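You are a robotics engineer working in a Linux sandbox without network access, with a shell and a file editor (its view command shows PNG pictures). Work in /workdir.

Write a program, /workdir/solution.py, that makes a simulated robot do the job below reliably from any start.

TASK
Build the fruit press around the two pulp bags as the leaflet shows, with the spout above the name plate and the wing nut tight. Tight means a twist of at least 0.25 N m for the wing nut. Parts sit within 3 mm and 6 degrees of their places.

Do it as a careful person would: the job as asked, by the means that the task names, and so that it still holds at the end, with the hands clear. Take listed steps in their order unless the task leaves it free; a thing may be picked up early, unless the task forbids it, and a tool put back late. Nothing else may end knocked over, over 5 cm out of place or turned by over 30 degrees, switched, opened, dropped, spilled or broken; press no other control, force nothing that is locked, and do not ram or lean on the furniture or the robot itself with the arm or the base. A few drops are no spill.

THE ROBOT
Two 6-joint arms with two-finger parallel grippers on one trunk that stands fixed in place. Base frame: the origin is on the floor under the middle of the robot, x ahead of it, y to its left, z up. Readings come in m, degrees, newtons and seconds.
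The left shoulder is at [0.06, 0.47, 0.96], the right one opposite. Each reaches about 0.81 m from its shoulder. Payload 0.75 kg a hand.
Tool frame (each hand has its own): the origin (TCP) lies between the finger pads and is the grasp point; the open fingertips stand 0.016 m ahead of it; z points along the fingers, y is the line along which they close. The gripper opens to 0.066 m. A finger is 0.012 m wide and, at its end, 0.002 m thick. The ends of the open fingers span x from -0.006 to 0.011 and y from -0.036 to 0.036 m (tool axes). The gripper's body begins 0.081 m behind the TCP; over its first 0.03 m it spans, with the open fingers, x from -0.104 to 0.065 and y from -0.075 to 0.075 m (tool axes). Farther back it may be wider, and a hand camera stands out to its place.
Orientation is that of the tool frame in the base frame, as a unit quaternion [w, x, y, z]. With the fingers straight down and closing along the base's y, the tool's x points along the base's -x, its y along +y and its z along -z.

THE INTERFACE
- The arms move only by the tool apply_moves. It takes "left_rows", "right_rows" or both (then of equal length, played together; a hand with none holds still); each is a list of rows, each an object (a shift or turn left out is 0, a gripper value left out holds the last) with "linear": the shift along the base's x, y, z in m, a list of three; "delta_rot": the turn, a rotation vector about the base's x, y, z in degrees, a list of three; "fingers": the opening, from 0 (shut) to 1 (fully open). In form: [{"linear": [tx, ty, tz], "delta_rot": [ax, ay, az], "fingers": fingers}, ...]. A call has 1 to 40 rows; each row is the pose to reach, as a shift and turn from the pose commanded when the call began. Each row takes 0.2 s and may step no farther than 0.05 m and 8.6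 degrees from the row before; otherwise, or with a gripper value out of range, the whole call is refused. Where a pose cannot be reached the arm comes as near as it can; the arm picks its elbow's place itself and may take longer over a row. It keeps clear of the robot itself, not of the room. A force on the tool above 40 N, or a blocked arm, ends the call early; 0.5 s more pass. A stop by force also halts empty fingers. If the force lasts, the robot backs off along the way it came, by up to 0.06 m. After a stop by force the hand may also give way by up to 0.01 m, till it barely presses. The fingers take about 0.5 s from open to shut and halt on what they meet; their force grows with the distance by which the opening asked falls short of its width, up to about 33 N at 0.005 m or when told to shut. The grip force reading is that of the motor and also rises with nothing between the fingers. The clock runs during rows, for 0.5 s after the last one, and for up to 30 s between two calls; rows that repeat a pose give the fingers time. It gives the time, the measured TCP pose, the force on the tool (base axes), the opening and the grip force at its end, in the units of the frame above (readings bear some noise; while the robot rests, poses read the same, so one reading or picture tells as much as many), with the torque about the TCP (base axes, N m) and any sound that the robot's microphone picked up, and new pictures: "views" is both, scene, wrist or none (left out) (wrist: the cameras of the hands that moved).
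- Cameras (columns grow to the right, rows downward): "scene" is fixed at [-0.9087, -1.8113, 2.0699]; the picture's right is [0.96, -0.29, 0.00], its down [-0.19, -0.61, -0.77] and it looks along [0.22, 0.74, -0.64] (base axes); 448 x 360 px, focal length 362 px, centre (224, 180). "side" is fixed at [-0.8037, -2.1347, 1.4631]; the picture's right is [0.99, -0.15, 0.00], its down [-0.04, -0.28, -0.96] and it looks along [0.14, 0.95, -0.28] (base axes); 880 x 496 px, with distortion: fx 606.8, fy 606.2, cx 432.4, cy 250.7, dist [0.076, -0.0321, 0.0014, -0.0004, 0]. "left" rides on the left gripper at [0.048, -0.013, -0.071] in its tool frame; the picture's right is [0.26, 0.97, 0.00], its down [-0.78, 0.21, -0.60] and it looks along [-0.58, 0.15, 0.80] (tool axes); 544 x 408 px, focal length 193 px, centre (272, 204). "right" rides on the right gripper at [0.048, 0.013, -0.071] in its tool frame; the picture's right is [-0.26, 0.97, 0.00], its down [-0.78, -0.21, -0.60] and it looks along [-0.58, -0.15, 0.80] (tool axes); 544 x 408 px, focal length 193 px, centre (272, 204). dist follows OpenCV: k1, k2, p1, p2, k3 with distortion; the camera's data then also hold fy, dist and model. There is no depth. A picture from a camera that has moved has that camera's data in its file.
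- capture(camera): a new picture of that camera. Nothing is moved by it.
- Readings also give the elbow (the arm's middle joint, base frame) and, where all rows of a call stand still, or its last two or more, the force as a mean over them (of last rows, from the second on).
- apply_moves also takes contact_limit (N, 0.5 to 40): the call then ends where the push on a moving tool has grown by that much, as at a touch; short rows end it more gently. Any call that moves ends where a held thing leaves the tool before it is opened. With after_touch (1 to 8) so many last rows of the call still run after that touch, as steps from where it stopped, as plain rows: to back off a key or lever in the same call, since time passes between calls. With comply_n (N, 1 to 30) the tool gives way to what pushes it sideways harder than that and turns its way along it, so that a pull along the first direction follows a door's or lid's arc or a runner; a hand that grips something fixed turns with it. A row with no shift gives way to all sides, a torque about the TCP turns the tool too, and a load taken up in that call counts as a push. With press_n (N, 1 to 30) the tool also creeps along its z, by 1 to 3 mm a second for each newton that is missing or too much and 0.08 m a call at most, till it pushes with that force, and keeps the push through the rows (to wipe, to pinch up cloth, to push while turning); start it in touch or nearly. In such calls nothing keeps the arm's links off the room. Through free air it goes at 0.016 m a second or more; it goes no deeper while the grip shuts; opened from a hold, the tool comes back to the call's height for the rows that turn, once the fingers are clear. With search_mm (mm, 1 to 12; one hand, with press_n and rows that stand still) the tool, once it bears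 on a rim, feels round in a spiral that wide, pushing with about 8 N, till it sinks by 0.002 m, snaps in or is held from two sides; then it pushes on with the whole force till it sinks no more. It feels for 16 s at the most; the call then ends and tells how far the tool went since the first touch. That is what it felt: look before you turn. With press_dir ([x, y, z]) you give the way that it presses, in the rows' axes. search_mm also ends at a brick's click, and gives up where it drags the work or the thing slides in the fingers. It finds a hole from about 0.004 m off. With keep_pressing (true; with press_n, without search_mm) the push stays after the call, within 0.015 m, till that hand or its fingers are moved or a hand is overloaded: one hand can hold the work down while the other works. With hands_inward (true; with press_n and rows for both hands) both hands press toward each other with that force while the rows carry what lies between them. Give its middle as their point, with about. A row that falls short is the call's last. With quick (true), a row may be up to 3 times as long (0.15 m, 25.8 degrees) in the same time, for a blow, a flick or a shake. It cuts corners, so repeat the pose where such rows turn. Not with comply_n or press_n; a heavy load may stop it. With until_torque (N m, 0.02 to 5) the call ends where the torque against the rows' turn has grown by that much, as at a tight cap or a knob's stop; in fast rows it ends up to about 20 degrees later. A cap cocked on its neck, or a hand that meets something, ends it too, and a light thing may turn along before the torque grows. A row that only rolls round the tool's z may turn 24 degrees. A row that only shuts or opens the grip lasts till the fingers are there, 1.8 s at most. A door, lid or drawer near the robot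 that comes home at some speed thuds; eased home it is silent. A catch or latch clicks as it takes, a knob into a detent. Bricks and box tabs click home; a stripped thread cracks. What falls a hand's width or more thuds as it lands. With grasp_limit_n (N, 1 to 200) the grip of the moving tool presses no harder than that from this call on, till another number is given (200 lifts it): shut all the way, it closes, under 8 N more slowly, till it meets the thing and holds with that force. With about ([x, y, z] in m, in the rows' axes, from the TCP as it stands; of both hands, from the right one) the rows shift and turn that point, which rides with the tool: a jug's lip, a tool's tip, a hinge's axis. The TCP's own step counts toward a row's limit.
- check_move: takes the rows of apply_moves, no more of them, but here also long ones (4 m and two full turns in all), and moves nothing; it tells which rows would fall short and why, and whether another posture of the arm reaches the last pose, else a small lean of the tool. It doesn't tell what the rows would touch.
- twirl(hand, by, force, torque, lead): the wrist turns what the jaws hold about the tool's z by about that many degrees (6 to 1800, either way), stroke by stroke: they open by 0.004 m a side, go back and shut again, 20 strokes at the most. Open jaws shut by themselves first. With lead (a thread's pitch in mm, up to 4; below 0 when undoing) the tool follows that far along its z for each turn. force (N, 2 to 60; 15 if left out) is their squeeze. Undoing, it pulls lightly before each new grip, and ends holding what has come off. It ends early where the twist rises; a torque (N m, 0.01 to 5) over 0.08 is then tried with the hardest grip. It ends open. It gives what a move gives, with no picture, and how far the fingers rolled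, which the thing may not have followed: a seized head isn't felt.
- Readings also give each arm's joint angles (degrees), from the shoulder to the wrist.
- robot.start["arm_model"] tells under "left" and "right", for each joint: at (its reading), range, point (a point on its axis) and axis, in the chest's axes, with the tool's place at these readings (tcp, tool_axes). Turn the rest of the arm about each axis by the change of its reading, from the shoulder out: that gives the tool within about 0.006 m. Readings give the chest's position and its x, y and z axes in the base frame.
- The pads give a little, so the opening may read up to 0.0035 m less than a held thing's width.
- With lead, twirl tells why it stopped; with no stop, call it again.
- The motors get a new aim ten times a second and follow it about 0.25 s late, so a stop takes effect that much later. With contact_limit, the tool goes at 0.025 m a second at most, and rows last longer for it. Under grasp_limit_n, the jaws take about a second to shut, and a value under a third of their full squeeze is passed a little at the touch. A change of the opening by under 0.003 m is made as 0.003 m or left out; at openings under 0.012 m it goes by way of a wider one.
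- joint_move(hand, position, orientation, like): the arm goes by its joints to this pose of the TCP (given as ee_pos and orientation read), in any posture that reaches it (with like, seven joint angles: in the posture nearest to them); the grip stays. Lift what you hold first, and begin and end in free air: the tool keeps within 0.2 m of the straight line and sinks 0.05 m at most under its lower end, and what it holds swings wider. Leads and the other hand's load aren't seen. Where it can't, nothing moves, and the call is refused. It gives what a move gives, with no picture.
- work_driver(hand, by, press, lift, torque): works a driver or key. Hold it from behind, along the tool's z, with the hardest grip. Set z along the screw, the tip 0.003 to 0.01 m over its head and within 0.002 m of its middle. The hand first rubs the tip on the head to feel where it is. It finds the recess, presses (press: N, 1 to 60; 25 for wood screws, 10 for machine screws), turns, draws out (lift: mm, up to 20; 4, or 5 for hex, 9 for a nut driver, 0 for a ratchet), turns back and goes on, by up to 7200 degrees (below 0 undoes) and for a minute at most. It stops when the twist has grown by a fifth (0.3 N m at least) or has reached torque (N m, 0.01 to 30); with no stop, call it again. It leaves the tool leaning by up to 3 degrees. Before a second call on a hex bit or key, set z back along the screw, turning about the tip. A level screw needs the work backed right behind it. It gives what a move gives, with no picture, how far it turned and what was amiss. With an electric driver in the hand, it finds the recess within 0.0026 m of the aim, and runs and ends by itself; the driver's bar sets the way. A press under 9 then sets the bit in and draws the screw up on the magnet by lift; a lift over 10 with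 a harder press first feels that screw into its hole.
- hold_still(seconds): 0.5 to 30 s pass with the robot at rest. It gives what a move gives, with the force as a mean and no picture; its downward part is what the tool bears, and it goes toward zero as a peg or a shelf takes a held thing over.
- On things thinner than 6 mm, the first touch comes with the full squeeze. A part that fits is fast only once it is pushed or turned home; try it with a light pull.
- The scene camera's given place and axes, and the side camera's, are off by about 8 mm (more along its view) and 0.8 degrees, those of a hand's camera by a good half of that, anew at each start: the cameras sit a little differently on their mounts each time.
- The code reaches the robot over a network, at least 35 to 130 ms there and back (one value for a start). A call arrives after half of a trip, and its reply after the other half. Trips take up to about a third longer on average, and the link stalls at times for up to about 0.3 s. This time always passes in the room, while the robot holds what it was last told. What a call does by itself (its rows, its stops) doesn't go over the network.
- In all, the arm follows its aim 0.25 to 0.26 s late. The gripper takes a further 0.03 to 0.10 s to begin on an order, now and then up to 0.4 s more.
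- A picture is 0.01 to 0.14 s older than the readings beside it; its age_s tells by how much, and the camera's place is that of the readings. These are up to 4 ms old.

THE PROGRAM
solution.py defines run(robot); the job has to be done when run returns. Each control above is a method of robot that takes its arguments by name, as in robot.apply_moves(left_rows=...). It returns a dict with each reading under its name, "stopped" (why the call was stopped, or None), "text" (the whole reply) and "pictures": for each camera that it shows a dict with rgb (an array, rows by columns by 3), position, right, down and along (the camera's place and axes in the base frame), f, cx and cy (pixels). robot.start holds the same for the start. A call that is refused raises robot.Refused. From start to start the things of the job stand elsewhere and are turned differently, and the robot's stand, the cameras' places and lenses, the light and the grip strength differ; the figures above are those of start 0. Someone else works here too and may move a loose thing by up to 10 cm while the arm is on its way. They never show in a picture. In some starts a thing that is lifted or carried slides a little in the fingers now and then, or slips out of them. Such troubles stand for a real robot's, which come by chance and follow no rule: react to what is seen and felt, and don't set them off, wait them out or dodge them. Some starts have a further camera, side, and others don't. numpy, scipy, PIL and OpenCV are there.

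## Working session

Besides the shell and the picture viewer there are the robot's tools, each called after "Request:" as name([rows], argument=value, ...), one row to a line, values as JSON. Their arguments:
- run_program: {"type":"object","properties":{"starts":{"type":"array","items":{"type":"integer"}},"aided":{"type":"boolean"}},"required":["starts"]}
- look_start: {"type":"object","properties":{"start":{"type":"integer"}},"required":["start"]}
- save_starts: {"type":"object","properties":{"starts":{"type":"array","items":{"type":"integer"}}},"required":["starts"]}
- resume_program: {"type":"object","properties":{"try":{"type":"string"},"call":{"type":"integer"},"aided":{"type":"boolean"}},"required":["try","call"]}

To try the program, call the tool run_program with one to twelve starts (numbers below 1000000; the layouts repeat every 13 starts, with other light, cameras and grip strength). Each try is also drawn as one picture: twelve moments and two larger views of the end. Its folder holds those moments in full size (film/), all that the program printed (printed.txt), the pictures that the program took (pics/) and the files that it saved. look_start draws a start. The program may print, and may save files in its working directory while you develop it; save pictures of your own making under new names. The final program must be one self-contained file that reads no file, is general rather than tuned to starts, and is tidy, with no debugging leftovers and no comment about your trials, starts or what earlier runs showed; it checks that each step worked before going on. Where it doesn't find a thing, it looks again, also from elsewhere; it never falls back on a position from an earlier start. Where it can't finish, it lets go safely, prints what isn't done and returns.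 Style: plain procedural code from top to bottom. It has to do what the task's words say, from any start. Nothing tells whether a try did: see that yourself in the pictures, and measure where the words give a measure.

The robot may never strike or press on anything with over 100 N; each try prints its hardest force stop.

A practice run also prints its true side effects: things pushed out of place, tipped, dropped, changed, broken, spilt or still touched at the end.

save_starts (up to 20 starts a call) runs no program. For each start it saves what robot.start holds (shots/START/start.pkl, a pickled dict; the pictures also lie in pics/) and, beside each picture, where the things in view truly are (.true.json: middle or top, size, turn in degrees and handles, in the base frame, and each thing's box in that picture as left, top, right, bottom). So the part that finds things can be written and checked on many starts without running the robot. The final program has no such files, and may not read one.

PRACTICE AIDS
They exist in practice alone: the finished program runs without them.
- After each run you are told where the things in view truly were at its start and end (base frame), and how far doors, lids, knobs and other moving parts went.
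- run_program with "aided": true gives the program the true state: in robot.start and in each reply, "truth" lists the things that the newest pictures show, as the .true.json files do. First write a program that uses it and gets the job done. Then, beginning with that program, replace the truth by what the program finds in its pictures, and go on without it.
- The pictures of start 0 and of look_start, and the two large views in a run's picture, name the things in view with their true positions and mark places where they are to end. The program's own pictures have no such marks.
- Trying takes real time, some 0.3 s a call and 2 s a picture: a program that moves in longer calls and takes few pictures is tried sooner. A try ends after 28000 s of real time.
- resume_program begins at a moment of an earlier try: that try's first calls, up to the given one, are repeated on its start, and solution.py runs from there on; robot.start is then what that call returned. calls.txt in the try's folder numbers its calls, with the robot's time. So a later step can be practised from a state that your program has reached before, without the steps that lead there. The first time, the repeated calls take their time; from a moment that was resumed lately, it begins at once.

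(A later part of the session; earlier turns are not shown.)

Request:
run_program(starts=[91,96,98,102], aided=true)

```text
start 91: the program ran to its end; ended at 2275 s after 844 calls; force stops 0; side effects: press washer on the floor; press hoop was dropped, not set down; press plate was dropped, not set down; press pan was dropped, not set down; press washer was dropped, not set down; picture: runs/043_start91/film.png
truly, at the start (base frame, m): press base middle [0.547, 0.023, 0.851], turned -88.0 degrees; juice pan middle [0.541, 0.205, 0.763], turned -86.0 degrees; pulp bag middle [0.634, 0.364, 0.781], turned -2.0 degrees; pulp bag middle [0.636, 0.424, 0.781], turned -2.0 degrees; basket stave middle [0.557, -0.141, 0.798], turned -71.0 degrees; basket stave middle [0.574, -0.19, 0.798], turned -71.0 degrees; basket stave middle [0.591, -0.239, 0.798], turned -71.0 degrees; basket stave middle [0.607, -0.288, 0.798], turned -71.0 degrees; basket stave middle [0.611, -0.123, 0.798], turned -71.0 degrees; basket stave middle [0.627, -0.172, 0.798], turned -71.0 degrees; basket stave middle [0.644, -0.221, 0.798], turned -71.0 degrees; basket stave middle [0.66, -0.271, 0.798], turned -71.0 degrees; basket hoop middle [0.46, 0.425, 0.758], turned -72.0 degrees; pressing plate middle [0.496, -0.42, 0.765], turned -75.0 degrees; spacer block middle [0.484, -0.102, 0.759], turned -88.0 degrees; spacer block middle [0.484, -0.171, 0.759], turned -106.0 degrees
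truly, at the end (base frame, m): press base middle [0.332, -0.121, 0.851], turned -105.0 degrees; juice pan middle [0.321, -0.117, 0.795], turned -105.0 degrees; pulp bag middle [0.634, 0.364, 0.781], turned -2.0 degrees; pulp bag middle [0.636, 0.424, 0.781], turned -2.0 degrees; basket stave middle [0.557, -0.141, 0.798], turned -71.0 degrees; basket stave middle [0.574, -0.19, 0.798], turned -71.0 degrees; basket stave middle [0.591, -0.239, 0.798], turned -71.0 degrees; basket stave middle [0.607, -0.288, 0.798], turned -71.0 degrees; basket stave middle [0.611, -0.123, 0.798], turned -71.0 degrees; basket stave middle [0.627, -0.172, 0.798], turned -71.0 degrees; basket stave middle [0.644, -0.221, 0.798], turned -71.0 degrees; basket stave middle [0.66, -0.271, 0.798], turned -71.0 degrees; basket hoop middle [0.27, 0.095, 0.758], turned 25.0 degrees; pressing plate middle [0.455, -0.44, 0.765], turned -73.0 degrees; spacer block middle [0.304, -0.253, 0.759], turned -153.0 degrees; spacer block middle [0.274, -0.41, 0.759], turned -129.0 degrees
Gave up, as the washer is not to be found. Not done: washer.

start 96: the program ran to its end; ended at 1378 s after 500 calls; force stops 0; side effects: press washer was dropped, not set down; press hoop was dropped, not set down; press pan was dropped, not set down; press plate was dropped, not set down; picture: runs/043_start96/film.png
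truly, at the start (base frame, m): press base middle [0.523, -0.067, 0.851], turned -84.0 degrees; juice pan middle [0.545, 0.111, 0.763], turned -90.0 degrees; pulp bag middle [0.648, 0.262, 0.781], turned 6.0 degrees; pulp bag middle [0.642, 0.321, 0.781], turned 6.0 degrees; basket stave middle [0.591, -0.237, 0.798], turned -97.0 degrees; basket stave middle [0.585, -0.288, 0.798], turned -97.0 degrees; basket stave middle [0.578, -0.34, 0.798], turned -97.0 degrees; basket stave middle [0.572, -0.392, 0.798], turned -97.0 degrees; basket stave middle [0.647, -0.244, 0.798], turned -97.0 degrees; basket stave middle [0.64, -0.295, 0.798], turned -97.0 degrees; basket stave middle [0.634, -0.347, 0.798], turned -97.0 degrees; basket stave middle [0.628, -0.398, 0.798], turned -97.0 degrees; basket hoop middle [0.48, 0.294, 0.758], turned -67.0 degrees; pressing plate middle [0.532, -0.521, 0.765], turned -66.0 degrees; spacer block middle [0.384, -0.112, 0.759], turned -69.0 degrees; spacer block middle [0.38, -0.203, 0.759], turned -86.0 degrees
truly, at the end (base frame, m): press base middle [0.329, -0.114, 0.851], turned -105.0 degrees; juice pan middle [0.318, -0.111, 0.795], turned -104.0 degrees; pulp bag middle [0.648, 0.262, 0.781], turned 6.0 degrees; pulp bag middle [0.642, 0.321, 0.781], turned 6.0 degrees; basket stave middle [0.591, -0.237, 0.798], turned -97.0 degrees; basket stave middle [0.585, -0.288, 0.798], turned -97.0 degrees; basket stave middle [0.578, -0.34, 0.798], turned -97.0 degrees; basket stave middle [0.572, -0.392, 0.798], turned -97.0 degrees; basket stave middle [0.647, -0.244, 0.798], turned -97.0 degrees; basket stave middle [0.64, -0.295, 0.798], turned -97.0 degrees; basket stave middle [0.634, -0.347, 0.798], turned -97.0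 degrees; basket stave middle [0.628, -0.398, 0.798], turned -97.0 degrees; basket hoop middle [0.27, 0.102, 0.758], turned -121.0 degrees; pressing plate middle [0.318, -0.585, 0.765], turned -88.0 degrees; spacer block middle [0.304, -0.217, 0.759], turned -53.0 degrees; spacer block middle [0.276, -0.375, 0.759], turned -113.0 degrees
The press is built and the wing nut is tight.

start 98: the program ran to its end; ended at 1252 s after 460 calls; force stops 0; side effects: press washer was dropped, not set down; press pan was dropped, not set down; press plate was dropped, not set down; press hoop was dropped, not set down; picture: runs/043_start98/film.png
truly, at the start (base frame, m): press base middle [0.499, -0.091, 0.851], turned -88.0 degrees; juice pan middle [0.478, 0.117, 0.763], turned -113.0 degrees; pulp bag middle [0.654, 0.278, 0.781], turned 12.0 degrees; pulp bag middle [0.642, 0.336, 0.781], turned 12.0 degrees; basket stave middle [0.588, -0.23, 0.798], turned -79.0 degrees; basket stave middle [0.598, -0.281, 0.798], turned -79.0 degrees; basket stave middle [0.608, -0.332, 0.798], turned -79.0 degrees; basket stave middle [0.618, -0.383, 0.798], turned -79.0 degrees; basket stave middle [0.643, -0.219, 0.798], turned -79.0 degrees; basket stave middle [0.653, -0.27, 0.798], turned -79.0 degrees; basket stave middle [0.663, -0.321, 0.798], turned -79.0 degrees; basket stave middle [0.673, -0.372, 0.798], turned -79.0 degrees; basket hoop middle [0.48, 0.322, 0.758], turned -92.0 degrees; pressing plate middle [0.596, -0.482, 0.765], turned -87.0 degrees; spacer block middle [0.433, -0.218, 0.759], turned -83.0 degrees; spacer block middle [0.442, -0.331, 0.759], turned -101.0 degrees
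truly, at the end (base frame, m): press base middle [0.342, -0.119, 0.851], turned -99.0 degrees; juice pan middle [0.33, -0.117, 0.795], turned -99.0 degrees; pulp bag middle [0.654, 0.278, 0.781], turned 12.0 degrees; pulp bag middle [0.642, 0.336, 0.781], turned 12.0 degrees; basket stave middle [0.588, -0.23, 0.798], turned -79.0 degrees; basket stave middle [0.598, -0.281, 0.798], turned -79.0 degrees; basket stave middle [0.608, -0.332, 0.798], turned -79.0 degrees; basket stave middle [0.618, -0.383, 0.798], turned -79.0 degrees; basket stave middle [0.643, -0.219, 0.798], turned -79.0 degrees; basket stave middle [0.653, -0.27, 0.798], turned -79.0 degrees; basket stave middle [0.663, -0.321, 0.798], turned -79.0 degrees; basket stave middle [0.673, -0.372, 0.798], turned -79.0 degrees; basket hoop middle [0.27, 0.102, 0.758], turned -172.0 degrees; pressing plate middle [0.276, -0.465, 0.765], turned -99.0 degrees; spacer block middle [0.407, -0.583, 0.759], turned -168.0 degrees; spacer block middle [0.442, -0.331, 0.759], turned -101.0 degrees
The press is built and the wing nut is tight.

start 102: the program ran to its end; ended at 1417 s after 520 calls; force stops 0; side effects: press hoop was dropped, not set down; press washer was dropped, not set down; press pan was dropped, not set down; press plate was dropped, not set down; picture: runs/043_start102/film.png
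truly, at the start (base frame, m): press base middle [0.577, -0.181, 0.851], turned -78.0 degrees; juice pan middle [0.541, 0.009, 0.763], turned -92.0 degrees; pulp bag middle [0.665, 0.178, 0.781], turned 12.0 degrees; pulp bag middle [0.653, 0.237, 0.781], turned 12.0 degrees; basket stave middle [0.573, -0.328, 0.798], turned -85.0 degrees; basket stave middle [0.577, -0.38, 0.798], turned -85.0 degrees; basket stave middle [0.582, -0.432, 0.798], turned -85.0 degrees; basket stave middle [0.586, -0.484, 0.798], turned -85.0 degrees; basket stave middle [0.629, -0.323, 0.798], turned -85.0 degrees; basket stave middle [0.633, -0.375, 0.798], turned -85.0 degrees; basket stave middle [0.638, -0.427, 0.798], turned -85.0 degrees; basket stave middle [0.642, -0.479, 0.798], turned -85.0 degrees; basket hoop middle [0.375, 0.186, 0.758], turned -73.0 degrees; pressing plate middle [0.494, -0.623, 0.765], turned -121.0 degrees; spacer block middle [0.501, -0.325, 0.759], turned -92.0 degrees; spacer block middle [0.49, -0.455, 0.759], turned -109.0 degrees
truly, at the end (base frame, m): press base middle [0.331, -0.131, 0.851], turned -99.0 degrees; juice pan middle [0.321, -0.13, 0.795], turned -99.0 degrees; pulp bag middle [0.665, 0.178, 0.781], turned 12.0 degrees; pulp bag middle [0.653, 0.237, 0.781], turned 12.0 degrees; basket stave middle [0.573, -0.328, 0.798], turned -85.0 degrees; basket stave middle [0.577, -0.38, 0.798], turned -85.0 degrees; basket stave middle [0.582, -0.432, 0.798], turned -85.0 degrees; basket stave middle [0.586, -0.484, 0.798], turned -85.0 degrees; basket stave middle [0.629, -0.323, 0.798], turned -85.0 degrees; basket stave middle [0.633, -0.375, 0.798], turned -85.0 degrees; basket stave middle [0.638, -0.427, 0.798], turned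 -85.0 degrees; basket stave middle [0.642, -0.479, 0.798], turned -85.0 degrees; basket hoop middle [0.274, 0.101, 0.758], turned -157.0 degrees; pressing plate middle [0.462, -0.586, 0.765], turned -114.0 degrees; spacer block middle [0.28, -0.556, 0.759], turned -138.0 degrees; spacer block middle [0.49, -0.455, 0.759], turned -109.0 degrees
The press is built and the wing nut is tight.
```

```bash
cd /workdir; wc -l src/*.py; cat dev/mk.sh; cat dev/sm.sh; bash dev/sm.sh 043 | cut -c1-200 | head -60
```

```text
  100 src/a_geo.py
  193 src/b_arm.py
  117 src/c_see.py
   84 src/d_parts.py
  260 src/e_vision.py
  158 src/f_calib.py
   75 src/g_plan.py
  207 src/h_find.py
  217 src/i_hand.py
  251 src/j_build.py
   36 src/z_run.py
 1698 total
#!/bin/bash
# mk.sh script [run call|name]: builds a development solution.py
cd /workdir; cat src/*.py dev/hooks.py > solution.py
[ -n "$2" ] && python - $2 $3 >> solution.py <<'P'
import sys,pickle,base64
r,c=sys.argv[1:]
b=pickle.load(open(f'runs/{r}/log.pkl','rb'))[0][int(c)] if c.isdigit() else open(f'runs/{r}/ck_{c}.pkl','rb').read()
print('BLOB =',repr(base64.b64encode(b).decode()))
P
cat dev/$1.py >> solution.py; python -m py_compile solution.py
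#!/bin/bash
# sm.sh RUNNUMBER: the troubles of all starts of a run
for d in /workdir/runs/$1_start*; do echo "== $(basename $d)"; sed 's/  */ /g; s/stopped in row [0-9]* (\([a-z]*\) hand): //; s/; the commanded.*//; s/(the readings.*//' $d/notes.txt | awk '/STEP/{s=$4":"$5} /MISHAP|TEXT|Error/{print s, $0}' | cut -c1-110; done
== 043_start102
3:pan [234 v41] TEXT heard: thud
3:pan [234 v41] MISHAP practice drop
4:hoop [330 v56] TEXT heard: thud
4:hoop [330 v56] MISHAP practice drop
5:plate [385 v64] TEXT heard: thud
5:plate [385 v64] MISHAP practice drop
6:spacer [432 v72] TEXT heard: thud
6:spacer [432 v72] MISHAP practice drop
7:washer [483 v80] TEXT heard: thud
7:washer [483 v80] MISHAP practice drop
== 043_start91
1:base [137 v33] TEXT heard: thud
2:rim [244 v44] MISHAP the pan is not where it was
2:rim [253 v46] MISHAP the pan is not where it was
3:pan [302 v52] MISHAP practice drop
3:pan [425 v70] MISHAP the pan does not go down
4:hoop [510 v81] TEXT heard: thud
4:hoop [510 v81] MISHAP practice drop
5:plate [564 v89] TEXT heard: thud
5:plate [564 v89] MISHAP practice drop
6:spacer [612 v97] TEXT heard: thud
6:spacer [612 v97] MISHAP practice drop
7:washer [651 v104] MISHAP the washer is not where it was
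7:washer [691 v120] MISHAP the washer is not to be found
7:washer [730 v137] MISHAP the washer is not to be found
7:washer [767 v153] MISHAP the washer is not to be found
7:washer [804 v169] MISHAP the washer is not to be found
7:washer [841 v185] MISHAP the washer is not to be found
== 043_start96
3:pan [203 v39] TEXT heard: thud
3:pan [203 v39] MISHAP practice drop
4:hoop [308 v55] TEXT heard: thud
4:hoop [308 v55] MISHAP practice drop
5:plate [361 v63] TEXT heard: thud
5:plate [361 v63] MISHAP practice drop
6:spacer [412 v71] TEXT heard: thud
6:spacer [412 v71] MISHAP practice drop
7:washer [464 v79] TEXT heard: thud
7:washer [464 v79] MISHAP practice drop
== 043_start98
3:pan [167 v34] TEXT heard: thud
3:pan [167 v34] MISHAP practice drop
4:hoop [267 v49] TEXT heard: thud
4:hoop [267 v49] MISHAP practice drop
5:plate [323 v57] TEXT heard: thud
5:plate [323 v57] MISHAP practice drop
6:spacer [373 v65] TEXT heard: thud
6:spacer [373 v65] MISHAP practice drop
7:washer [423 v73] TEXT heard: thud
7:washer [423 v73] MISHAP practice drop
```

```bash
cd /workdir; cat src/j_build.py src/z_run.py
```

```text
# ---------------------------------------------------------------- building

SLOTS = [frame([0, 0, DECK], rz(45 * k)) @ frame([SLOT_RADIUS, 0, SLOT_FLOOR], rz(90)) for k in (5, 6, 4, 7, 3, 0, 2, 1)]
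PINCHES = [grip_at([0, 5, 77], toward, lean) for toward in (0, 180) for lean in (30, 40, 50, -30, -40, -50)]
ASIDE = 1.2 * np.array([(x, y, 0) for x, y in ((0, 0), (0, 1), (0, -1), (1, 0), (-1, 0), (1, 1), (-1, -1), (1, -1), (-1, 1))])
PITCH = 1.75
TIGHT = 0.45        # N m beyond what the freely running nut takes
TRIES = 6


def seat_pose(hand, place, height=0):
    """The tool's pose with its load that high over a place on the press."""
    return raised(STATE["press"] @ place @ inv(STATE[hand]["load"][1]), height)


def attainable(hand, place, height):
    """A height over a place. For a stave it is lessened as far as the arm's reach demands."""
    while STATE[hand]["load"][0] is STAVE and height > 55 and leeway(hand, seat_pose(hand, place, height + 6)) < -2:
        height -= 4
    return height


def fetch(hand, part, places, height):
    """Brings a part over the one of its places that suits the arm best, and gives that place.
    A part that is held in a way that does not suit is put down and taken anew."""
    use(hand)
    arm, goals = STATE[hand], [STATE["press"] @ place for place in places]
    if not arm["load"]:
        search(hand, *[other for other in KIT[len(STATE["built"]) - 1:] if other is part], thorough=True)
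        if not known(part):
            raise Mishap(f"the {part['name']} is not to be found")
        if part is PAN:     # it will hide the base, so the empty hand looks from where it is to go
            stances = [raised(goals[0] @ grip, 25) for grip in [choose_grip(hand, part, known(part), goals)[1], *part["grips"]]]
            travel(hand, max(stances, key=lambda pose: min(leeway(hand, pose), 0)), OPEN)
            sight_press(look(hand))
        in_the_way = [pose for pose in known(part) if size((middle(part, pose) - STATE["press"][:3, 3])[:2]) < 95]
        pick_up(hand, part, in_the_way or known(part), goals)
    for _ in range(4):
        room, index = easiest(hand, goals, inv(arm["load"][1]), part["width"] + 4, obstacles(built()), part["lift"])
        note("room", room)
        if room > -4 and well_held(hand):
            travel(hand, seat_pose(hand, places[index], attainable(hand, places[index], height) + 6))
            return places[index]
        put_down(hand)
        pick_up(hand, part, known(part)[-1:], goals)
    raise Mishap(f"no grip on the {part['name']} suits")


def line_up(hand, place, height, within):
    """Holds the load that high over its place, by sight of it and of the press."""
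    part = STATE[hand]["load"][0]
    for _ in range(4):
        settle(hand, seat_pose(hand, place, height), within)
        view = look(hand)
        sight_load(view)
        if part is not PAN:
            sight_press(view)
        if not well_held(hand):
            raise Mishap(f"the {part['name']} has slid in the fingers")
        miss = gap(raised(STATE["press"] @ place, height), view["tool"] @ STATE[hand]["load"][1])
        note("miss", miss)
        if size(miss[:2]) < 1.4 * within and size(miss[2:]) < 2.5:
            break


def lower(hand, place, height):
    """Lowers the load to a height over its place. False if it catches, which a stave may show only by sliding."""
    part = STATE[hand]["load"][0]
    sink(hand, seat_pose(hand, place, height))
    if part is STAVE:
        sight_load(look(hand))
    miss = gap(tool_pose(hand) @ STATE[hand]["load"][1], raised(STATE["press"] @ place, height))
    note("down", height, miss)
    return miss[2] < (2.6 if part is STAVE and height else 4.5) and size(miss) < 8


def work_down(hand, place, height, depths, within=0.8, outward=0):
    """Lines the load up at a height and lowers it to the depths. Where it catches, lifts it and tries a little aside."""
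    for aside in ASIDE - [0, outward, 0]:
        line_up(hand, place @ frame(aside), attainable(hand, place @ frame(aside), height), within)
        if all(lower(hand, place @ frame(aside), depth) for depth in depths):
            return
    raise Mishap(f"the {STATE[hand]['load'][0]['name']} does not go down")


def check_seat(hand, part, place):
    """Makes sure that a part is seen at its place. If it is seen askew near by, it counts as loose.
    Nothing but the floor holds a bag in its place."""
    goal, spin = STATE["press"] @ place, 1 if part["turns"] else 0.01
    play, shift, angle = ([3, 3, 0.3, 0.2, 0.2, 8], 2.3, 4.5) if part is BAG else ([1.4, 1.4, 1.4, 1.5, 1.5, 1.8 * spin], 3.2, 6)
    angle += 4 * (part is STAVE)
    for again in (False, True):
        view = close_view(hand, middle(part, goal) + [0, 0, 30]) if again else look(hand)
        sureness, pose = track(view, part, goal, built(), None, play, [5, 5, 5, 6 * play[3], 6 * play[4], 10 * spin])
        miss = gap(pose, goal)
        note("SITS", part["name"], sureness, miss)
        clear_view = again or part is not BAG or tilt(view["camera"]) > 115
        if clear_view and sureness > 0.75 and size(miss[:2]) < shift + 0.6 * again and abs(miss[2]) < 5 and size(miss[3:]) < angle:
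            return
    inspect(view, part, pose)
    raise Mishap(f"the {part['name']} does not sit at its place")


def build_in(hand, part, place, *stages):
    """Builds a part in, working it down stage by stage. A part that was lost over its place may have dropped into it."""
    if STATE[hand]["load"] or not STATE["brought"]:
        place = fetch(hand, part, [place] if part is STAVE else [place @ other for other in part["alike"]], stages[0][0])
        STATE["brought"] = True
        for stage in stages:
            work_down(hand, place, *stage)
        let_go(hand, 3.5)
    STATE["brought"] = False
    check_seat(hand, part, place)
    STATE["built"].append((part, place))


def set_stave(slot):
    """Brings a stave down a little outward, clear of the bags and the ribs, and then lines it up above its slot."""
    build_in("right", STAVE, slot, (92, [], 1.2, 6), (26, [], 1.2, 7), (16, [6, 0], 0.5))


def true_up_staves(hand, wall):
    """Pinches any stave upright that has been left leaning in its slot. wall is the thickness of the basket's top."""
    use(hand)
    for attempt in range(8):
        view = view_from_above(hand, STATE["press"][:3, 3])
        sight_press(view)
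        things = built()
        fits = [fit(view, STAVE, goal, spread(goal, [0.5, 0.3, 0.7, 4, 0.3, 0.7], goal), [thing for thing in things if thing[1] is not goal])
                for part, goal in things if part is STAVE]
        leans = [tilt(found["pose"]) * (found["merit"] > 0.38) for found in fits]
        note("LEANS", np.array(leans))
        if max(leans) < 3 + 0.1 * attempt:
            return
        pinches = [SLOTS[np.argmax(leans)] @ frame([0, -wall / 2, 0]) @ pinch for pinch in PINCHES]
        pinch = pinches[easiest(hand, [STATE["press"] @ pinch for pinch in pinches], frame(), wall + 28, obstacles(things), 25)[1]]
        travel(hand, raised(STATE["press"] @ pinch, 25), wall + 28)
        sight_press(look(hand))
        settle(hand, raised(STATE["press"] @ pinch, 18))
        sink(hand, STATE["press"] @ pinch)
        fingers(hand, wall + 3)
        fingers(hand, wall + 28)
        move(hand, raised(aim(hand), 25), pace=6)
    raise RuntimeError("a stave keeps leaning")


def thread_on(part, level):
    """Slides a part down the spindle to a level on the press."""
    over = SPINDLE_TOP - level + 5
    build_in("right", part, frame([0, 0, level]), (over, [over - 13, 0]))


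def sight_nut(hand):
    """Measures the level and the turn of the nut on the spindle."""
    view = look(hand)
    sight_press(view)
    *below, (_, guess) = built()
    found = fit(view, NUT, guess, spread(guess, [1, 1, 1.5, 1.5, 1.5, 30]), below)
    place = inv(STATE["press"]) @ found["pose"]
    note("NUT", found["merit"], place[:3, 3], tilt(place), yaw(place))
    if found["merit"] < NUT["merit"] or tilt(place) > 6:
        raise Mishap("the wing nut is not seen upright on the spindle")
    STATE["built"][-1] = NUT, frame([0, 0, place[2, 3]], rz(yaw(place)))


def grip_nut(hand):
    """Rolls the open jaws back round the wings and grips the hub between them."""
    def grip():
        sides = [pose @ NUT["grips"][0] for pose in turned(built()[-1][1], 2)]
        return min(sides, key=lambda pose: abs(motor_angles(hand, pose)[5] + 75))

    fingers(hand, OPEN)
    if apart(aim(hand), grip()) > 4:
        travel(hand, raised(grip(), 35))
        sight_nut(hand)
    move(hand, grip(), pace=6)
    sight_nut(hand)
    settle(hand, grip())
    close_on(hand, NUT, NUT["width"])


def turn_nut(hand, angle, **options):
    """Turns the gripped nut down its thread. False if the torque asked for ended that."""
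    axis, start, before = STATE["press"], aim(hand), STATE[hand]["angles"][5]
    screws = [axis @ frame([0, 0, -1.5 * PITCH * a / 360], rz(-a)) @ inv(axis) for a in np.linspace(0, angle, int(angle / 7) + 3)[1:]]
    free = send(hand, [motor_angles(hand, screw @ start) for screw in screws], **options)
    STATE["built"][-1] = NUT, STATE["built"][-1][1] @ frame(axes=rz(before - STATE[hand]["angles"][5]))
    return free


def tighten_nut(hand):
    """Runs the nut down in half turns. Once it bears, goes on in small steps till it is tight."""
    arm, idle = STATE[hand], []
    for _ in range(30):
        grip_nut(hand)
        if turn_nut(hand, 160 - arm["aim"][5], until_torque=0.15):
            idle.append(STATE["reply"][hand + "_ft_torque"][2])
            continue
        while arm["aim"][5] < 160:
            turn_nut(hand, 3)
            note("TWIST", STATE["reply"][hand + "_ft_torque"][2], np.median(idle or [0.15]))
            if STATE["reply"][hand + "_ft_torque"][2] > np.median(idle or [0.15]) + TIGHT:
                fingers(hand, OPEN)
                sight_nut(hand)
                if STATE["built"][-1][1][2, 3] > STATE["built"][-2][1][2, 3] + 12:
                    raise RuntimeError("the wing nut is stuck above the washer")
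                return
    raise RuntimeError("the wing nut does not get tight")


def let_off(unload):
    """Gets the hand off whatever it touches. With unload, it puts down what it holds."""
    hand = STATE["busy"]
    arm = STATE[hand]
    arm["troubles"] = [aim(hand)[:2, 3]] + [place for place in arm["troubles"][:3] if size(place - aim(hand)[:2, 3]) > 60]
    if arm["load"] and fingers(hand, 0) < max(1, arm["width"] - 12):
        arm["load"] = None
    if not arm["load"]:
        fingers(hand, arm["opening"] + 8)
    rise(hand, min(aim(hand)[2, 3] + 25, OVERHEAD + 20))
    if arm["load"] and unload:
        put_down(hand)


def persist(step, *arguments):
    """Does a step, trying again after a mishap; every other time a load is put down and taken anew."""
    for attempt in range(TRIES):
        try:
            if attempt:
                let_off(attempt % 2 == 0)
                if STATE["built"] and not STATE[STATE["busy"]]["load"]:
                    find_press(STATE["busy"])
            return step(*arguments)
        except (Mishap, STATE["robot"].Refused) as mishap:
            trouble = str(mishap)
            note("MISHAP", trouble)
    raise RuntimeError(trouble)


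STEPS = [("calibration", find_base),
         ("base", bring_base_near),
         ("pan", build_in, "left", PAN, frame([0, 0, DECK]), (SPINDLE_TOP - DECK + 6, [SPINDLE_TOP - DECK - 8]), (21, [9, 0])),
         *[("pulp bag", build_in, "left", BAG, frame([x, 0, DECK + FLOOR], rz(90)), (13, [0.5])) for x in (-21.8, 23)],
         *[("stave", set_stave, slot) for slot in SLOTS],
         ("check of the staves", true_up_staves, "right", 10),
         ("hoop", build_in, "left", HOOP, frame([0, 0, 107.5]), (42, [], 1.5), (24, [9]), (9, [], 0.8)),
         ("check of the staves", true_up_staves, "right", 17),
         *[(part["name"], thread_on, part, level) for part, level in ((PLATE, 102), (SPACER, 132), (SPACER, 150), (WASHER, 168), (NUT, 188))],
         ("tightening", tighten_nut, "right")]


# ---------------------------------------------------------------- the job

def begin(robot):
    STATE.update(robot=robot, left={}, right={}, values=np.zeros(30), sightings=[], marks={}, misfit=0.0,
                 loose=[], built=[], press=frame(), busy="right", brought=False, step=0)
    take_readings(robot.start)
    for hand in HANDS:
        angles = STATE[hand]["angles"]
        STATE[hand].update(load=None, troubles=[], aim=angles, command=links(hand, angles - sag(hand, angles))[0])


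def leave():
    """Puts down what is held, or at last just lets go of it, and takes the hand clear."""
    for attempt in range(4):
        try:
            if attempt >= 2:
                STATE[STATE["busy"]]["load"] = None
            let_off(True)
            return park(STATE["busy"])
        except (Mishap, STATE["robot"].Refused) as mishap:
            print(f"Trouble in getting clear: {mishap}.")


def run(robot):
    begin(robot)
    try:
        while STATE["step"] < len(STEPS):
            note("STEP", STATE["step"], STEPS[STATE["step"]][0], STATE["reply"]["time"])
            persist(*STEPS[STATE["step"]][1:])
            STATE["step"] += 1
        print("The press is built and the wing nut is tight.")
    except RuntimeError as trouble:
        print(f"Gave up, as {trouble}. Not done: {', '.join(step[0] for step in STEPS[STATE['step']:])}.")
    leave()
```

```bash
cd /workdir; cat src/h_find.py src/i_hand.py
```

```text
# ---------------------------------------------------------------- finding things

def grip_at(point, toward, lean):
    """The tool's pose on a part with the fingertips at a point. A lean below 0 has the camera on top."""
    axes = leaning(toward + 180 * (lean < 0), lean)
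    return frame(point - axes @ TIP, axes)


def tipped(part, vector, height=None):
    """A part turned about its middle, which may also be set at another height."""
    centre = middle(part, frame())
    return frame([0, 0, height or centre[2]], turn(vector)) @ frame(-centre)


# For each part: the least merit of a true sighting, the ways it rests on the table, the poses in which it is alike,
# its width in the jaws, the slack of the open jaws, how far it must go straight up, and its grips, the best first.
# Makeshifts are grips, with their widths, that only serve to set a part up for a proper one; the first stands it up.
ON_END, ROUND = tipped(BAG, [0, 90, 0]), turned(frame())
BASE.update(opening=33,
            grips=[grip_at(rz(toward) @ [13, 0, 37.5], toward, lean) for lean in (53, -50) for toward in (270, 180)],
            spindle_grips=[grip_at(rz(toward) @ [20, 0, 58], toward, 56) for toward in (255, 240, 215, 190, 170)])
PAN.update(merit=0.38, rests=[frame()], alike=[frame()], width=5, slack=7, lift=180,
           grips=[grip_at([0, 20 * side, 19.3], -90 * side, lean) for lean in (-38, -45, 38, 45, 22) for side in (-1, 1)],
           makeshifts=[(grip_at(rz(angle) @ [75, 0, 11], angle + toward, 42), 4) for angle in (45, 90, 135, 225, 270, 315) for toward in (-90, 90)])
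BAG.update(merit=0.28, rests=[frame([0, 0, 2]), tipped(BAG, [90, 0, 0], 17)], width=29, slack=9, lift=40, rocks=15,
           leanings=[tipped(BAG, [angle, 0, 0], height) for angle, height in ((65, 25), (75, 68), (15, 75))],
           alike=[frame()] + [tipped(BAG, 180 * axis) for axis in np.eye(3)],
           grips=[grip_at([-13, 0, 30], 0, lean) for lean in (-43, -52, 25, 40, 47, 55)],
           makeshifts=[(grip_at([0, 3, 24], 90, lean), 56) for lean in (50, -45, 58)]
           + [(grip_at([-13, 0, 30], skew, lean), 30) for lean in (-43, 47) for skew in (-16, 16)]
           + [(ON_END @ grip_at([0, 3, 24], 90, lean), 54) for lean in (-45, 50, -65, 90)])
STAVE.update(merit=0.4, width=30, slack=7, lift=75,
             rests=[frame(), tipped(STAVE, [90, 0, 0], 5), frame([0, 0, 6]), tipped(STAVE, [0, 90, 0], 15)],
             leanings=[tipped(STAVE, [angle, 0, 0], height) for angle, height in ((90, 35), (68, 22), (40, 45), (75, 65), (20, 75))],
             alike=[frame()] + [tipped(STAVE, 180 * axis) for axis in np.eye(3)],
             grips=[grip_at([0, -1.5, 73], 90, lean) for lean in (20, 12, 28, 36)],
             makeshifts=[(grip_at([0, 1.5, 60], 90, lean), 30) for lean in (-55, 57, -45, -68, 68)]
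             + [(grip_at([3, 0, 60], 0, lean), 10) for lean in (-50, 53, -65)])
HOOP.update(merit=0.36, rests=[frame()], alike=ROUND, width=15, slack=7, lift=110,
            grips=[grip_at([52.9, 0, 9], toward, lean) for lean in (20, 30, 40) for toward in (-90, 90)])
PLATE.update(merit=0.42, rests=[frame()], alike=ROUND, width=34, slack=9, lift=110,
             grips=[grip_at([0, 0, 18], 0, lean) for lean in (0, 12, 24, 36)])
SPACER.update(merit=0.45, rests=[frame()], alike=ROUND, width=48, slack=8, lift=80,
              grips=[grip_at([0, 0, 6], 0, lean) for lean in (0, 12, 24, 36)])
WASHER.update(merit=0.42, rests=[frame()], alike=ROUND, width=38, slack=8, lift=45,
              grips=[grip_at([0, 0, 1.5 + lean / 15], 0, lean) for lean in (0, 12, 24, 36)])
NUT.update(merit=0.3, alike=turned(frame(), 2), similar=[frame(), tipped(NUT, [180, 0, 0])], width=24, slack=8, lift=35, rocks=25,
           rests=[frame(), tipped(NUT, [90, 0, 0], 12), tipped(NUT, [136, 0, 0], 12.3), tipped(NUT, [180, 0, 0])],
           grips=[grip_at([-TIP[0], 0, 5], 0, lean) for lean in (0, 20, 45)],
           makeshifts=[(grip_at([0, 7.5, 11], 90, lean), 56) for lean in (47, -45)]
           + [(grip_at([0, 4, 21], 90, lean), 56) for lean in (135, -135)])
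FULL_RACK.update(merit=0.5)
KIT = [PAN, BAG, BAG, *[STAVE] * 8, HOOP, PLATE, SPACER, SPACER, WASHER, NUT]


def known(part):
    return [pose for other, pose in STATE["loose"] if other is part]


def forget(*poses):
    STATE["loose"] = [thing for thing in STATE["loose"] if all(thing[1] is not pose for pose in poses)]


def clashes(part, pose):
    """Whether a part at a pose would lie within a thing that is known."""
    centre = middle(part, pose)
    core = np.vstack([centre, *[centre + 0.5 * (apply(pose, points) - centre) for points, _ in part["spots"]]])
    return any(size(centre - middle(other, place)) < 10 or distance(other["solids"], apply(inv(place), core)) < -1
               for other, place in bodies())


def close_view(hand, place):
    """Looks at a place from near by."""
    stances = [leaning(0, lean) for lean in (0, -25, 15, 30, 45)]
    stances = [frame(-axes @ (mount(hand)[:3, 3] + [-17, 0, 170]), axes) for axes in stances]
    sides, points = turned(frame(place), 12), obstacles(bodies())
    options = [(*easiest(hand, sides, stance, OPEN, points, 0), stance) for stance in stances]
    _, index, stance = max(options, key=lambda option: min(option[0], 6))
    travel(hand, within_reach(hand, sides[index] @ stance), OPEN)
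    return look(hand)


def levelled(part, pose):
    """A pose that is nearly level, made quite so."""
    axis = max(np.vstack([pose[:3, :3].T, -pose[:3, :3].T]), key=lambda axis: axis[2])
    spin, centre = np.degrees(np.cross(axis, [0, 0, 1])), middle(part, pose)
    return frame(centre, turn(spin)) @ frame(-centre) @ pose if size(spin) < part.get("rocks", 5) else pose


def sight_loose(view, part, guesses, least):
    """Measures a loose part anew near the poses that it may have; it most likely rests level. Gives its pose,
    or None if it is not there. A bag's outline tells little of its tilt."""
    forget(*guesses)
    spin, lean, sightings = 1 if part["turns"] else 0.01, 0.3 if part is BAG else 10, []
    for guess in [guess @ other for guess in guesses for other in part.get("similar", [frame()])]:
        sureness, pose = track(view, part, levelled(part, guess), bodies(), frame(middle(part, guess)),
                               [3, 3, 1, 0.3, 0.3, 3 * spin], [4, 4, 5, lean, lean, 8 * spin])
        pose = levelled(part, pose)
        oddness = abs(middle(part, pose) - middle(part, guess))[2] + 5 * (np.abs(pose[2, :3]).max() < 0.999)
        sightings.append((sureness * (1 - 0.03 * oddness), sureness, pose))
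    _, sureness, pose = max(sightings, key=lambda sighting: sighting[0])
    if sureness < least:
        return None
    STATE["loose"].append((part, pose))
    return pose


def sight_rack(view):
    """Takes note of the rack and the staves in it. A first fit may be off by one slot."""
    for found in detect(view, FULL_RACK, frame([0, 0, TABLE]), 2, built())[:1]:
        poses = [found["pose"] @ frame([shift, 0, 0]) for shift in (-52, 0, 52)]
        found = best_of(fit(view, FULL_RACK, pose, spread(pose, [2, 2, 0.7, 0.3, 0.3, 1]), built(), 500) for pose in poses)
        if found["merit"] > FULL_RACK["merit"] and in_sight(view, FULL_RACK, found["pose"]) > 0.9:
            STATE["loose"] += [(RACK, found["pose"])] + [(STAVE, found["pose"] @ slot) for slot in RACK_SLOTS]


def finds(view, part, fallen):
    """How surely and where a view shows further parts of a kind, the surest first."""
    for other, pose in bodies():     # convex things that are known get a tint that nothing has
        if len(other["solids"]) == 1 and other is not RACK:
            cv2.fillConvexPoly(view["tints"], outline(view, apply(pose, other["corners"])), (-1, -1, 0))
    ways = [(rest, 0.4) for rest in part["rests"]] + [(rest, 6) for rest in part.get("leanings", ())]
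    sightings = []
    for rest, level in ways if fallen else ways[:1]:
        for found in detect(view, part, raised(rest, TABLE), 4, built(), level):
            if abs(middle(part, found["pose"])[2] - middle(part, rest)[2] - TABLE) < 22:
                sightings.append(((1 - 0.03 * level) * found["merit"] / part["merit"], found["pose"]))
    return sorted(sightings, key=lambda sighting: -sighting[0])


def inspect(view, part, pose):
    """Takes note of a part that a close view shows near a pose, in whichever way it lies there."""
    guesses = [pose] + [other for _, other in finds(view, part, True) if size(middle(part, other) - middle(part, pose)) < 25][:3]
    sight_loose(view, part, guesses + [guess @ ON_END for guess in guesses if part is BAG and abs(guess[2, 1]) > 0.7], 1)


def search(hand, *wanted, thorough=False):
    """Looks over the table till the wanted parts are known. A thorough search begins where something went wrong,
    also looks for fallen parts and for staves without their rack, and looks closely at each find."""
    def missing(part):
        return len(known(part)) < sum(other is part for other in wanted)

    for place in STATE[hand]["troubles"] * thorough + LOOKOUTS[hand]:
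        if not any(map(missing, wanted)):
            return
        view = view_from_above(hand, np.array(place))
        if missing(STAVE) and not thorough:
            sight_rack(view)
        for part in {part["name"]: part for part in wanted if missing(part) and (thorough or part is not STAVE)}.values():
            for sureness, pose in finds(view, part, thorough):
                if not missing(part) or sureness < 0.8 or clashes(part, pose) or apart(pose, frame(SHOULDER[hand])) > 780:
                    continue
                if sureness > 1.4 and not thorough:
                    STATE["loose"].append((part, pose))
                else:
                    inspect(close_view(hand, middle(part, pose)), part, pose)


def whole_press():
    """What is built so far as one part, with the edges of its firm pieces."""
    edges = [placed(part["edges"], place) for part, place in STATE["built"] if part is BASE or part is PAN or part is HOOP]
    staves = [(apply(place, STAVE["corners"]), ANY) for part, place in STATE["built"] if part is STAVE]
    return dict(BASE, edges=np.vstack(edges), lumps=BASE["lumps"] + staves * (len(staves) == 8),
                solids=[planes @ inv(place) for part, place in STATE["built"] for planes in part["solids"]],
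                spots=[(apply(place, points), tint) for part, place in STATE["built"][:2] for points, tint in part["spots"]])


def sight_press(view):
    """Measures the place of the press anew."""
    load, press = STATE[view["hand"]]["load"], STATE["press"]
    found = fit(view, dict(whole_press(), spots=()), press, spread(press, [3, 3, 0.7, 0.2, 0.2, 2]),
                [(load[0], view["tool"] @ load[1])] if load else [])
    if found["sharpness"] < 0.36:
        raise Mishap("the press is not where it was")
    STATE["press"] = frame(found["pose"][:3, 3], rz(yaw(found["pose"])))


def find_press(hand):
    """Looks for the press again from above."""
    for place in [STATE["press"][:2, 3], *LOOKOUTS[hand]]:
        view, press = view_from_above(hand, np.array(place)), whole_press()
        found = fit(view, press, STATE["press"], spread(STATE["press"], [5, 5, 2, 0.5, 0.5, 7]))
        if found["sharpness"] < 0.6:
            others = detect(view, dict(press, turns=4), frame([0, 0, TABLE]), 2)
            found = best_of([found] + [other for other in others if other["merit"] > 0.3], "sharpness")
        if found["sharpness"] > 0.42:
            before = yaw(STATE["press"])
            STATE["press"] = frame([*found["pose"][:2, 3], TABLE], rz(before + wrap(yaw(found["pose"]) - before, 90)))
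            return
    raise RuntimeError("the press is not to be found")


def find_base():
    """Calibrates both arms, which also measures the base, and tells by the views on which side its name plate is."""
    def yellowness(pose):
        points, total = apply(pose, NAME_PLATE), 0
        for view in map(orient, views):
            at = cells(view, project(view, points))
            total += tint_map(view, YELLOW)[at][~view["blind"][at] & ~hidden(points, view["camera"][:3, 3], [(BASE, pose)])].sum()
        return total

    views = calibrate("left") + calibrate("right")
    if "base" not in STATE["marks"]:
        raise Mishap("the base is not to be seen")
    STATE.update(press=max(turned(mark_pose(STATE["marks"]["base"]), 4), key=yellowness), built=[(BASE, frame())])


# ---------------------------------------------------------------- handling

def choose_grip(hand, part, poses, goals):
    """The one of the loose parts at poses, turned to face the hand, and the grip, with its width and the jaws' opening,
    that suit there and, if they can, at a goal."""
    options, points, width = [], obstacles(built()), part["width"]
    grips = [(grip, width, max(-3, easiest(hand, goals, grip, width + 4, points, part["lift"])[0])) for grip in part["grips"]]
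    grips += [(grip, width, -3) for grip, width in part.get("makeshifts", ())]
    for pose in poses:
        sides, points = [pose @ other for other in part["alike"]], obstacles(bodies(pose))
        for rank, (grip, width, at_goal) in enumerate(grips):
            for opening, drawback in ((min(OPEN, width + 2 * part["slack"]), 0.4 * rank), (width + 7, 6 + 0.4 * rank)):
                room, index = easiest(hand, sides, grip, opening, points, 40)
                ease = min(room, at_goal) + min(room, 3) - drawback - 0.004 * size(pose[:3, 3] - SHOULDER[hand])
                if room > -4:
                    options.append((ease, pose, sides[index], grip, width, opening))
    if not options:
        forget(*poses)
        raise Mishap(f"there is no room to grip the {part['name']}")
    _, pose, side, *how = max(options, key=lambda option: option[0])
    pose[:] = side
    return pose, *how


def sight_load(view, needed=True):
    """Measures how the load sits in the fingers, where it may have slid. A bag's outline tells little of its tilt."""
    arm = STATE[view["hand"]]
    part, held = arm["load"]
    about, tight, loose = (held, [0.2, 0.2, 1.2], [0.2, 0.2, 8]) if part is BAG else (frame(TIP), [0.7, 1.2, 0.7], [1, 12, 1])
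    sureness, pose = track(view, dict(part, turns=1), view["tool"] @ held, built(), view["tool"] @ about,
                           [1.2, 0.5, 1, *tight], [6, 0.5, 6, *loose])
    if sureness > 0.5:
        arm["load"] = part, inv(view["tool"]) @ pose
    elif needed:
        raise Mishap(f"the {part['name']} is not seen in the fingers")


def well_held(hand):
    """Whether the load is in a proper grip, and has not slid far from it."""
    (part, held), grip = STATE[hand]["load"], STATE[hand]["grip"]
    return any(grip is other for other in part["grips"]) and size(gap(inv(held) @ frame(TIP), grip @ frame(TIP))) < 9


def close_on(hand, part, width):
    STATE[hand]["width"] = width
    if abs(fingers(hand, 0) + 1.5 - width) > 3.5:
        raise Mishap(f"the fingers missed the {part['name']}")


def pick_up(hand, part, poses, goals):
    """Takes one of the loose parts at poses, if it can in a grip that will do at one of the goals."""
    expected, grip, width, opening = choose_grip(hand, part, poses, goals)
    hover = apply(expected, part["corners"])[:, 2].max() + 18 - apply(expected @ grip, TIP)[2]
    travel(hand, raised(expected @ grip, hover), opening)
    pose = sight_loose(look(hand), part, [expected], 0.8)
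    if pose is None or size(gap(pose @ grip, expected @ grip)) > 20:
        forget(*[other for other in known(part) if other is not pose and apart(other, expected) < 200])
        raise Mishap(f"the {part['name']} is not where it was")
    forget(pose)
    settle(hand, raised(pose @ grip, hover - 10), 1.5)
    sink(hand, pose @ grip)
    close_on(hand, part, width)
    held = inv(tool_pose(hand)) @ pose
    STATE[hand].update(load=(part, frame([held[0, 3], inv(grip)[1, 3], held[2, 3]], inv(grip)[:3, :3])), grip=grip)
    move(hand, raised(aim(hand), 40), pace=6)
    sight_load(look(hand), well_held(hand))


def let_go(hand, slack):
    """Opens the jaws by slack on each side and draws them off. Gives the pose at which the load was left."""
    part, held = STATE[hand]["load"]
    pose, STATE[hand]["load"] = tool_pose(hand) @ held, None
    fingers(hand, STATE[hand]["width"] + 2 * slack)
    move(hand, *[within_reach(hand, raised(aim(hand) @ frame([0, 0, -back]), up)) for back, up in ((8, 0), (15, 22))], pace=5)
    return pose


def free_spots(hand):
    """Places on the table near a hand, the one with most room around it first."""
    points = obstacles(bodies())[:, :2]
    spots = [(x, y) for x in (270, 310, 350, 400, 450) for y in (range(-320, -600, -30) if hand == "right" else range(100, 340, 30))]
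    return [frame([*spot, TABLE]) for spot in sorted(spots, key=lambda spot: -min(120, np.linalg.norm(points - spot, axis=1).min()))]


def free_seat(hand, part, grip):
    """A pose on a free place of the table in which a part can be left and then be gripped better:
    upright if the present grip allows it, else lying."""
    def room(seat, better):
        now = easiest(hand, [seat], grip, OPEN, points, 40)[0]
        return now if now < 0 else np.clip(easiest(hand, [seat @ other for other in part["alike"][:4]], better, OPEN, points, 40)[0], 0, now)

    points, options = obstacles(bodies()), []
    for rest, better in zip(part["rests"][:2], part["grips"][:1] + [grip for grip, _ in part.get("makeshifts", ())]):
        for spot in free_spots(hand)[:25]:
            seats = [pose @ rest @ flip for pose in turned(spot, 18) for flip in part["alike"][:2]]
            options += [(room(seat, better), seat) for seat in seats]
            ease, seat = max(options, key=lambda option: option[0])
            if ease > 3:
                return seat
    return seat


def put_down(hand):
    """Leaves the load on a free place of the table. A pan that has swung in the fingers swings back as it comes down."""
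    arm = STATE[hand]
    part, held = arm["load"]
    grip = arm["grip"] if part is PAN else inv(held)
    seat = free_seat(hand, part, grip)
    travel(hand, raised(seat @ grip, TABLE + 20 - lowest_point(seat @ grip, arm["load"])))
    if part is PAN:
        arm["load"] = part, inv(grip)
    else:
        sight_load(look(hand), False)
    sink(hand, seat @ inv(arm["load"][1]))
    STATE["brought"] = False
    STATE["loose"].append((part, let_go(hand, part["slack"])))


# ---------------------------------------------------------------- drawing the base near

WORKPLACE = frame([330, -118, TABLE], rz(166.5))      # here the right hand reaches all round the press from above


def margins(way, things):
    """How far the edge of the base stays from things at each pose of its way."""
    points = obstacles(things)
    return np.array([np.abs(apply(inv(base), points)[:, :2]).max(1).min() - 80 for base in way])


def base_way():
    """Poses of the base some 22 mm apart: straight toward the robot till it is past the rack and the pan, then to the workplace.
    The arm cannot push it across its reach, and can turn it only while it slides."""
    def cost(way):
        along, across, _ = np.abs([gap(b, a)[:3] @ rz(heading("right", a[:3, 3])) for a, b in zip(way, way[1:])]).T
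        return (across - along).clip(0).sum() + sum((32 - margins(way, [thing])).clip(0).sum() for thing in large)

    start, large = STATE["press"], [thing for thing in STATE["loose"] if thing[0] is RACK or thing[0] is PAN]
    twist, ways = gap(WORKPLACE, start)[5], []
    for ahead in np.linspace(0, gap(WORKPLACE, start)[0], 7) if apart(start, WORKPLACE) > 3 * abs(twist) else [45]:
        corners = np.array([start[:3, 3], start[:3, 3] + [ahead, 0, 0], WORKPLACE[:3, 3]])
        ends = np.r_[0, np.cumsum(np.linalg.norm(np.diff(corners, axis=0), axis=1))]
        ways.append([frame([np.interp(s, ends, c) for c in corners.T], rz(yaw(start) + twist * min(1, 1.4 * s / ends[2])))
                     for s in np.linspace(0, ends[2], int(ends[2] / 22) + 2)])
    return min(ways, key=cost)


def drawn_back(pose):
    return raised(pose @ frame([0, 0, -25]), 15)


def base_grip(hand, way):
    """The hand's poses along the next stage of a way. The square key turns the base, but holds only where a jaw pushes it;
    where there is no room for that, the spindle is gripped."""
    points = [obstacles(STATE["loose"] + [(BASE, base)]) for base in way]
    for grips, count, squareness in ((BASE["grips"], 7, 0.6), (BASE["spindle_grips"], 3, 0)):
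        for grip in grips:
            poses = []
            for base, near in zip(way[:count], points):
                step = gap(base, way[len(poses) - 1])[:3] * bool(poses)
                room, before = [easiest(hand, [base], tool, BASE["opening"], near, 10)[0] for tool in (grip, drawn_back(grip))]
                if room < 0.5 or before < 2 or abs(step @ (base @ grip)[:3, 1]) < squareness * size(step):
                    break
                poses.append(base @ grip)
            if len(poses) >= min(3, len(way)):
                note("GRIP", "sk"[count > 3] + str(int(bearing(grip[:3, 2]) % 360 + .5)), len(poses))
                return poses
    raise Mishap("the base cannot be gripped")


def haul(hand, pose):
    """Moves the tool toward a pose against the friction of the base. The soft waist needs a lead,
    and fingers that push outward need a lift or they dig in."""
    outward = rz(heading(hand, pose[:3, 3]))
    along = (gap(pose, tool_pose(hand))[:3] @ outward)[0]
    q = motor_angles(hand, shifted(pose, outward @ [np.clip(along, -33, 25) - along, 0, np.clip(0.6 * along, 0, 11)]))
    most, waist = min(6, np.degrees(55 / size(pose[:2, 3] - SHOULDER[hand][:2]))), STATE[hand]["angles"][0]
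    q[0] = waist + np.clip(4 * (q[0] - waist), -most, most)
    move(hand, true_pose(hand, q), pace=10, free=False)


def draw_base(hand):
    """Slides the base, which is too heavy to lift, a stage toward the workplace."""
    poses = base_grip(hand, base_way())
    grip = inv(STATE["press"]) @ poses[0]
    travel(hand, drawn_back(poses[0]), BASE["opening"])
    sight_press(look(hand))
    settle(hand, drawn_back(STATE["press"] @ grip), 2)
    sink(hand, STATE["press"] @ grip)
    if fingers(hand, 0) < 4:
        raise Mishap("the fingers missed the base")
    for pose in poses[1:] + [shifted(poses[-1], 0.5 * gap(poses[-1], poses[-2])[:3])]:
        haul(hand, pose)
    move(hand, tool_pose(hand), pace=10, free=False)
    base = tool_pose(hand) @ inv(grip)
    STATE["press"] = frame([*base[:2, 3], TABLE], rz(yaw(base)))
    fingers(hand, BASE["opening"])
    move(hand, drawn_back(aim(hand)), pace=8)
    find_press(hand)


def bring_base_near():
    if STATE["right"]["load"]:
        put_down("right")
    for hand, wanted in (("left", (PAN, BAG, BAG, HOOP)), ("right", (SPACER, SPACER, WASHER, NUT, PLATE, STAVE))):
        use(hand)
        search(hand, *wanted)
    for _ in range(10):
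        if apart(STATE["press"], WORKPLACE) < 22 and abs(gap(STATE["press"], WORKPLACE)[5]) < 6.5:
            return
        for part, pose in list(STATE["loose"]):
            if any(part is small for small in (PLATE, SPACER, WASHER, NUT)) and margins(base_way(), [(part, pose)]).min() < 30:
                pick_up("right", part, [pose], turned(free_spots("right")[0]))
                put_down("right")
        draw_base("right")
        note("BASE", gap(STATE["press"], WORKPLACE))
```

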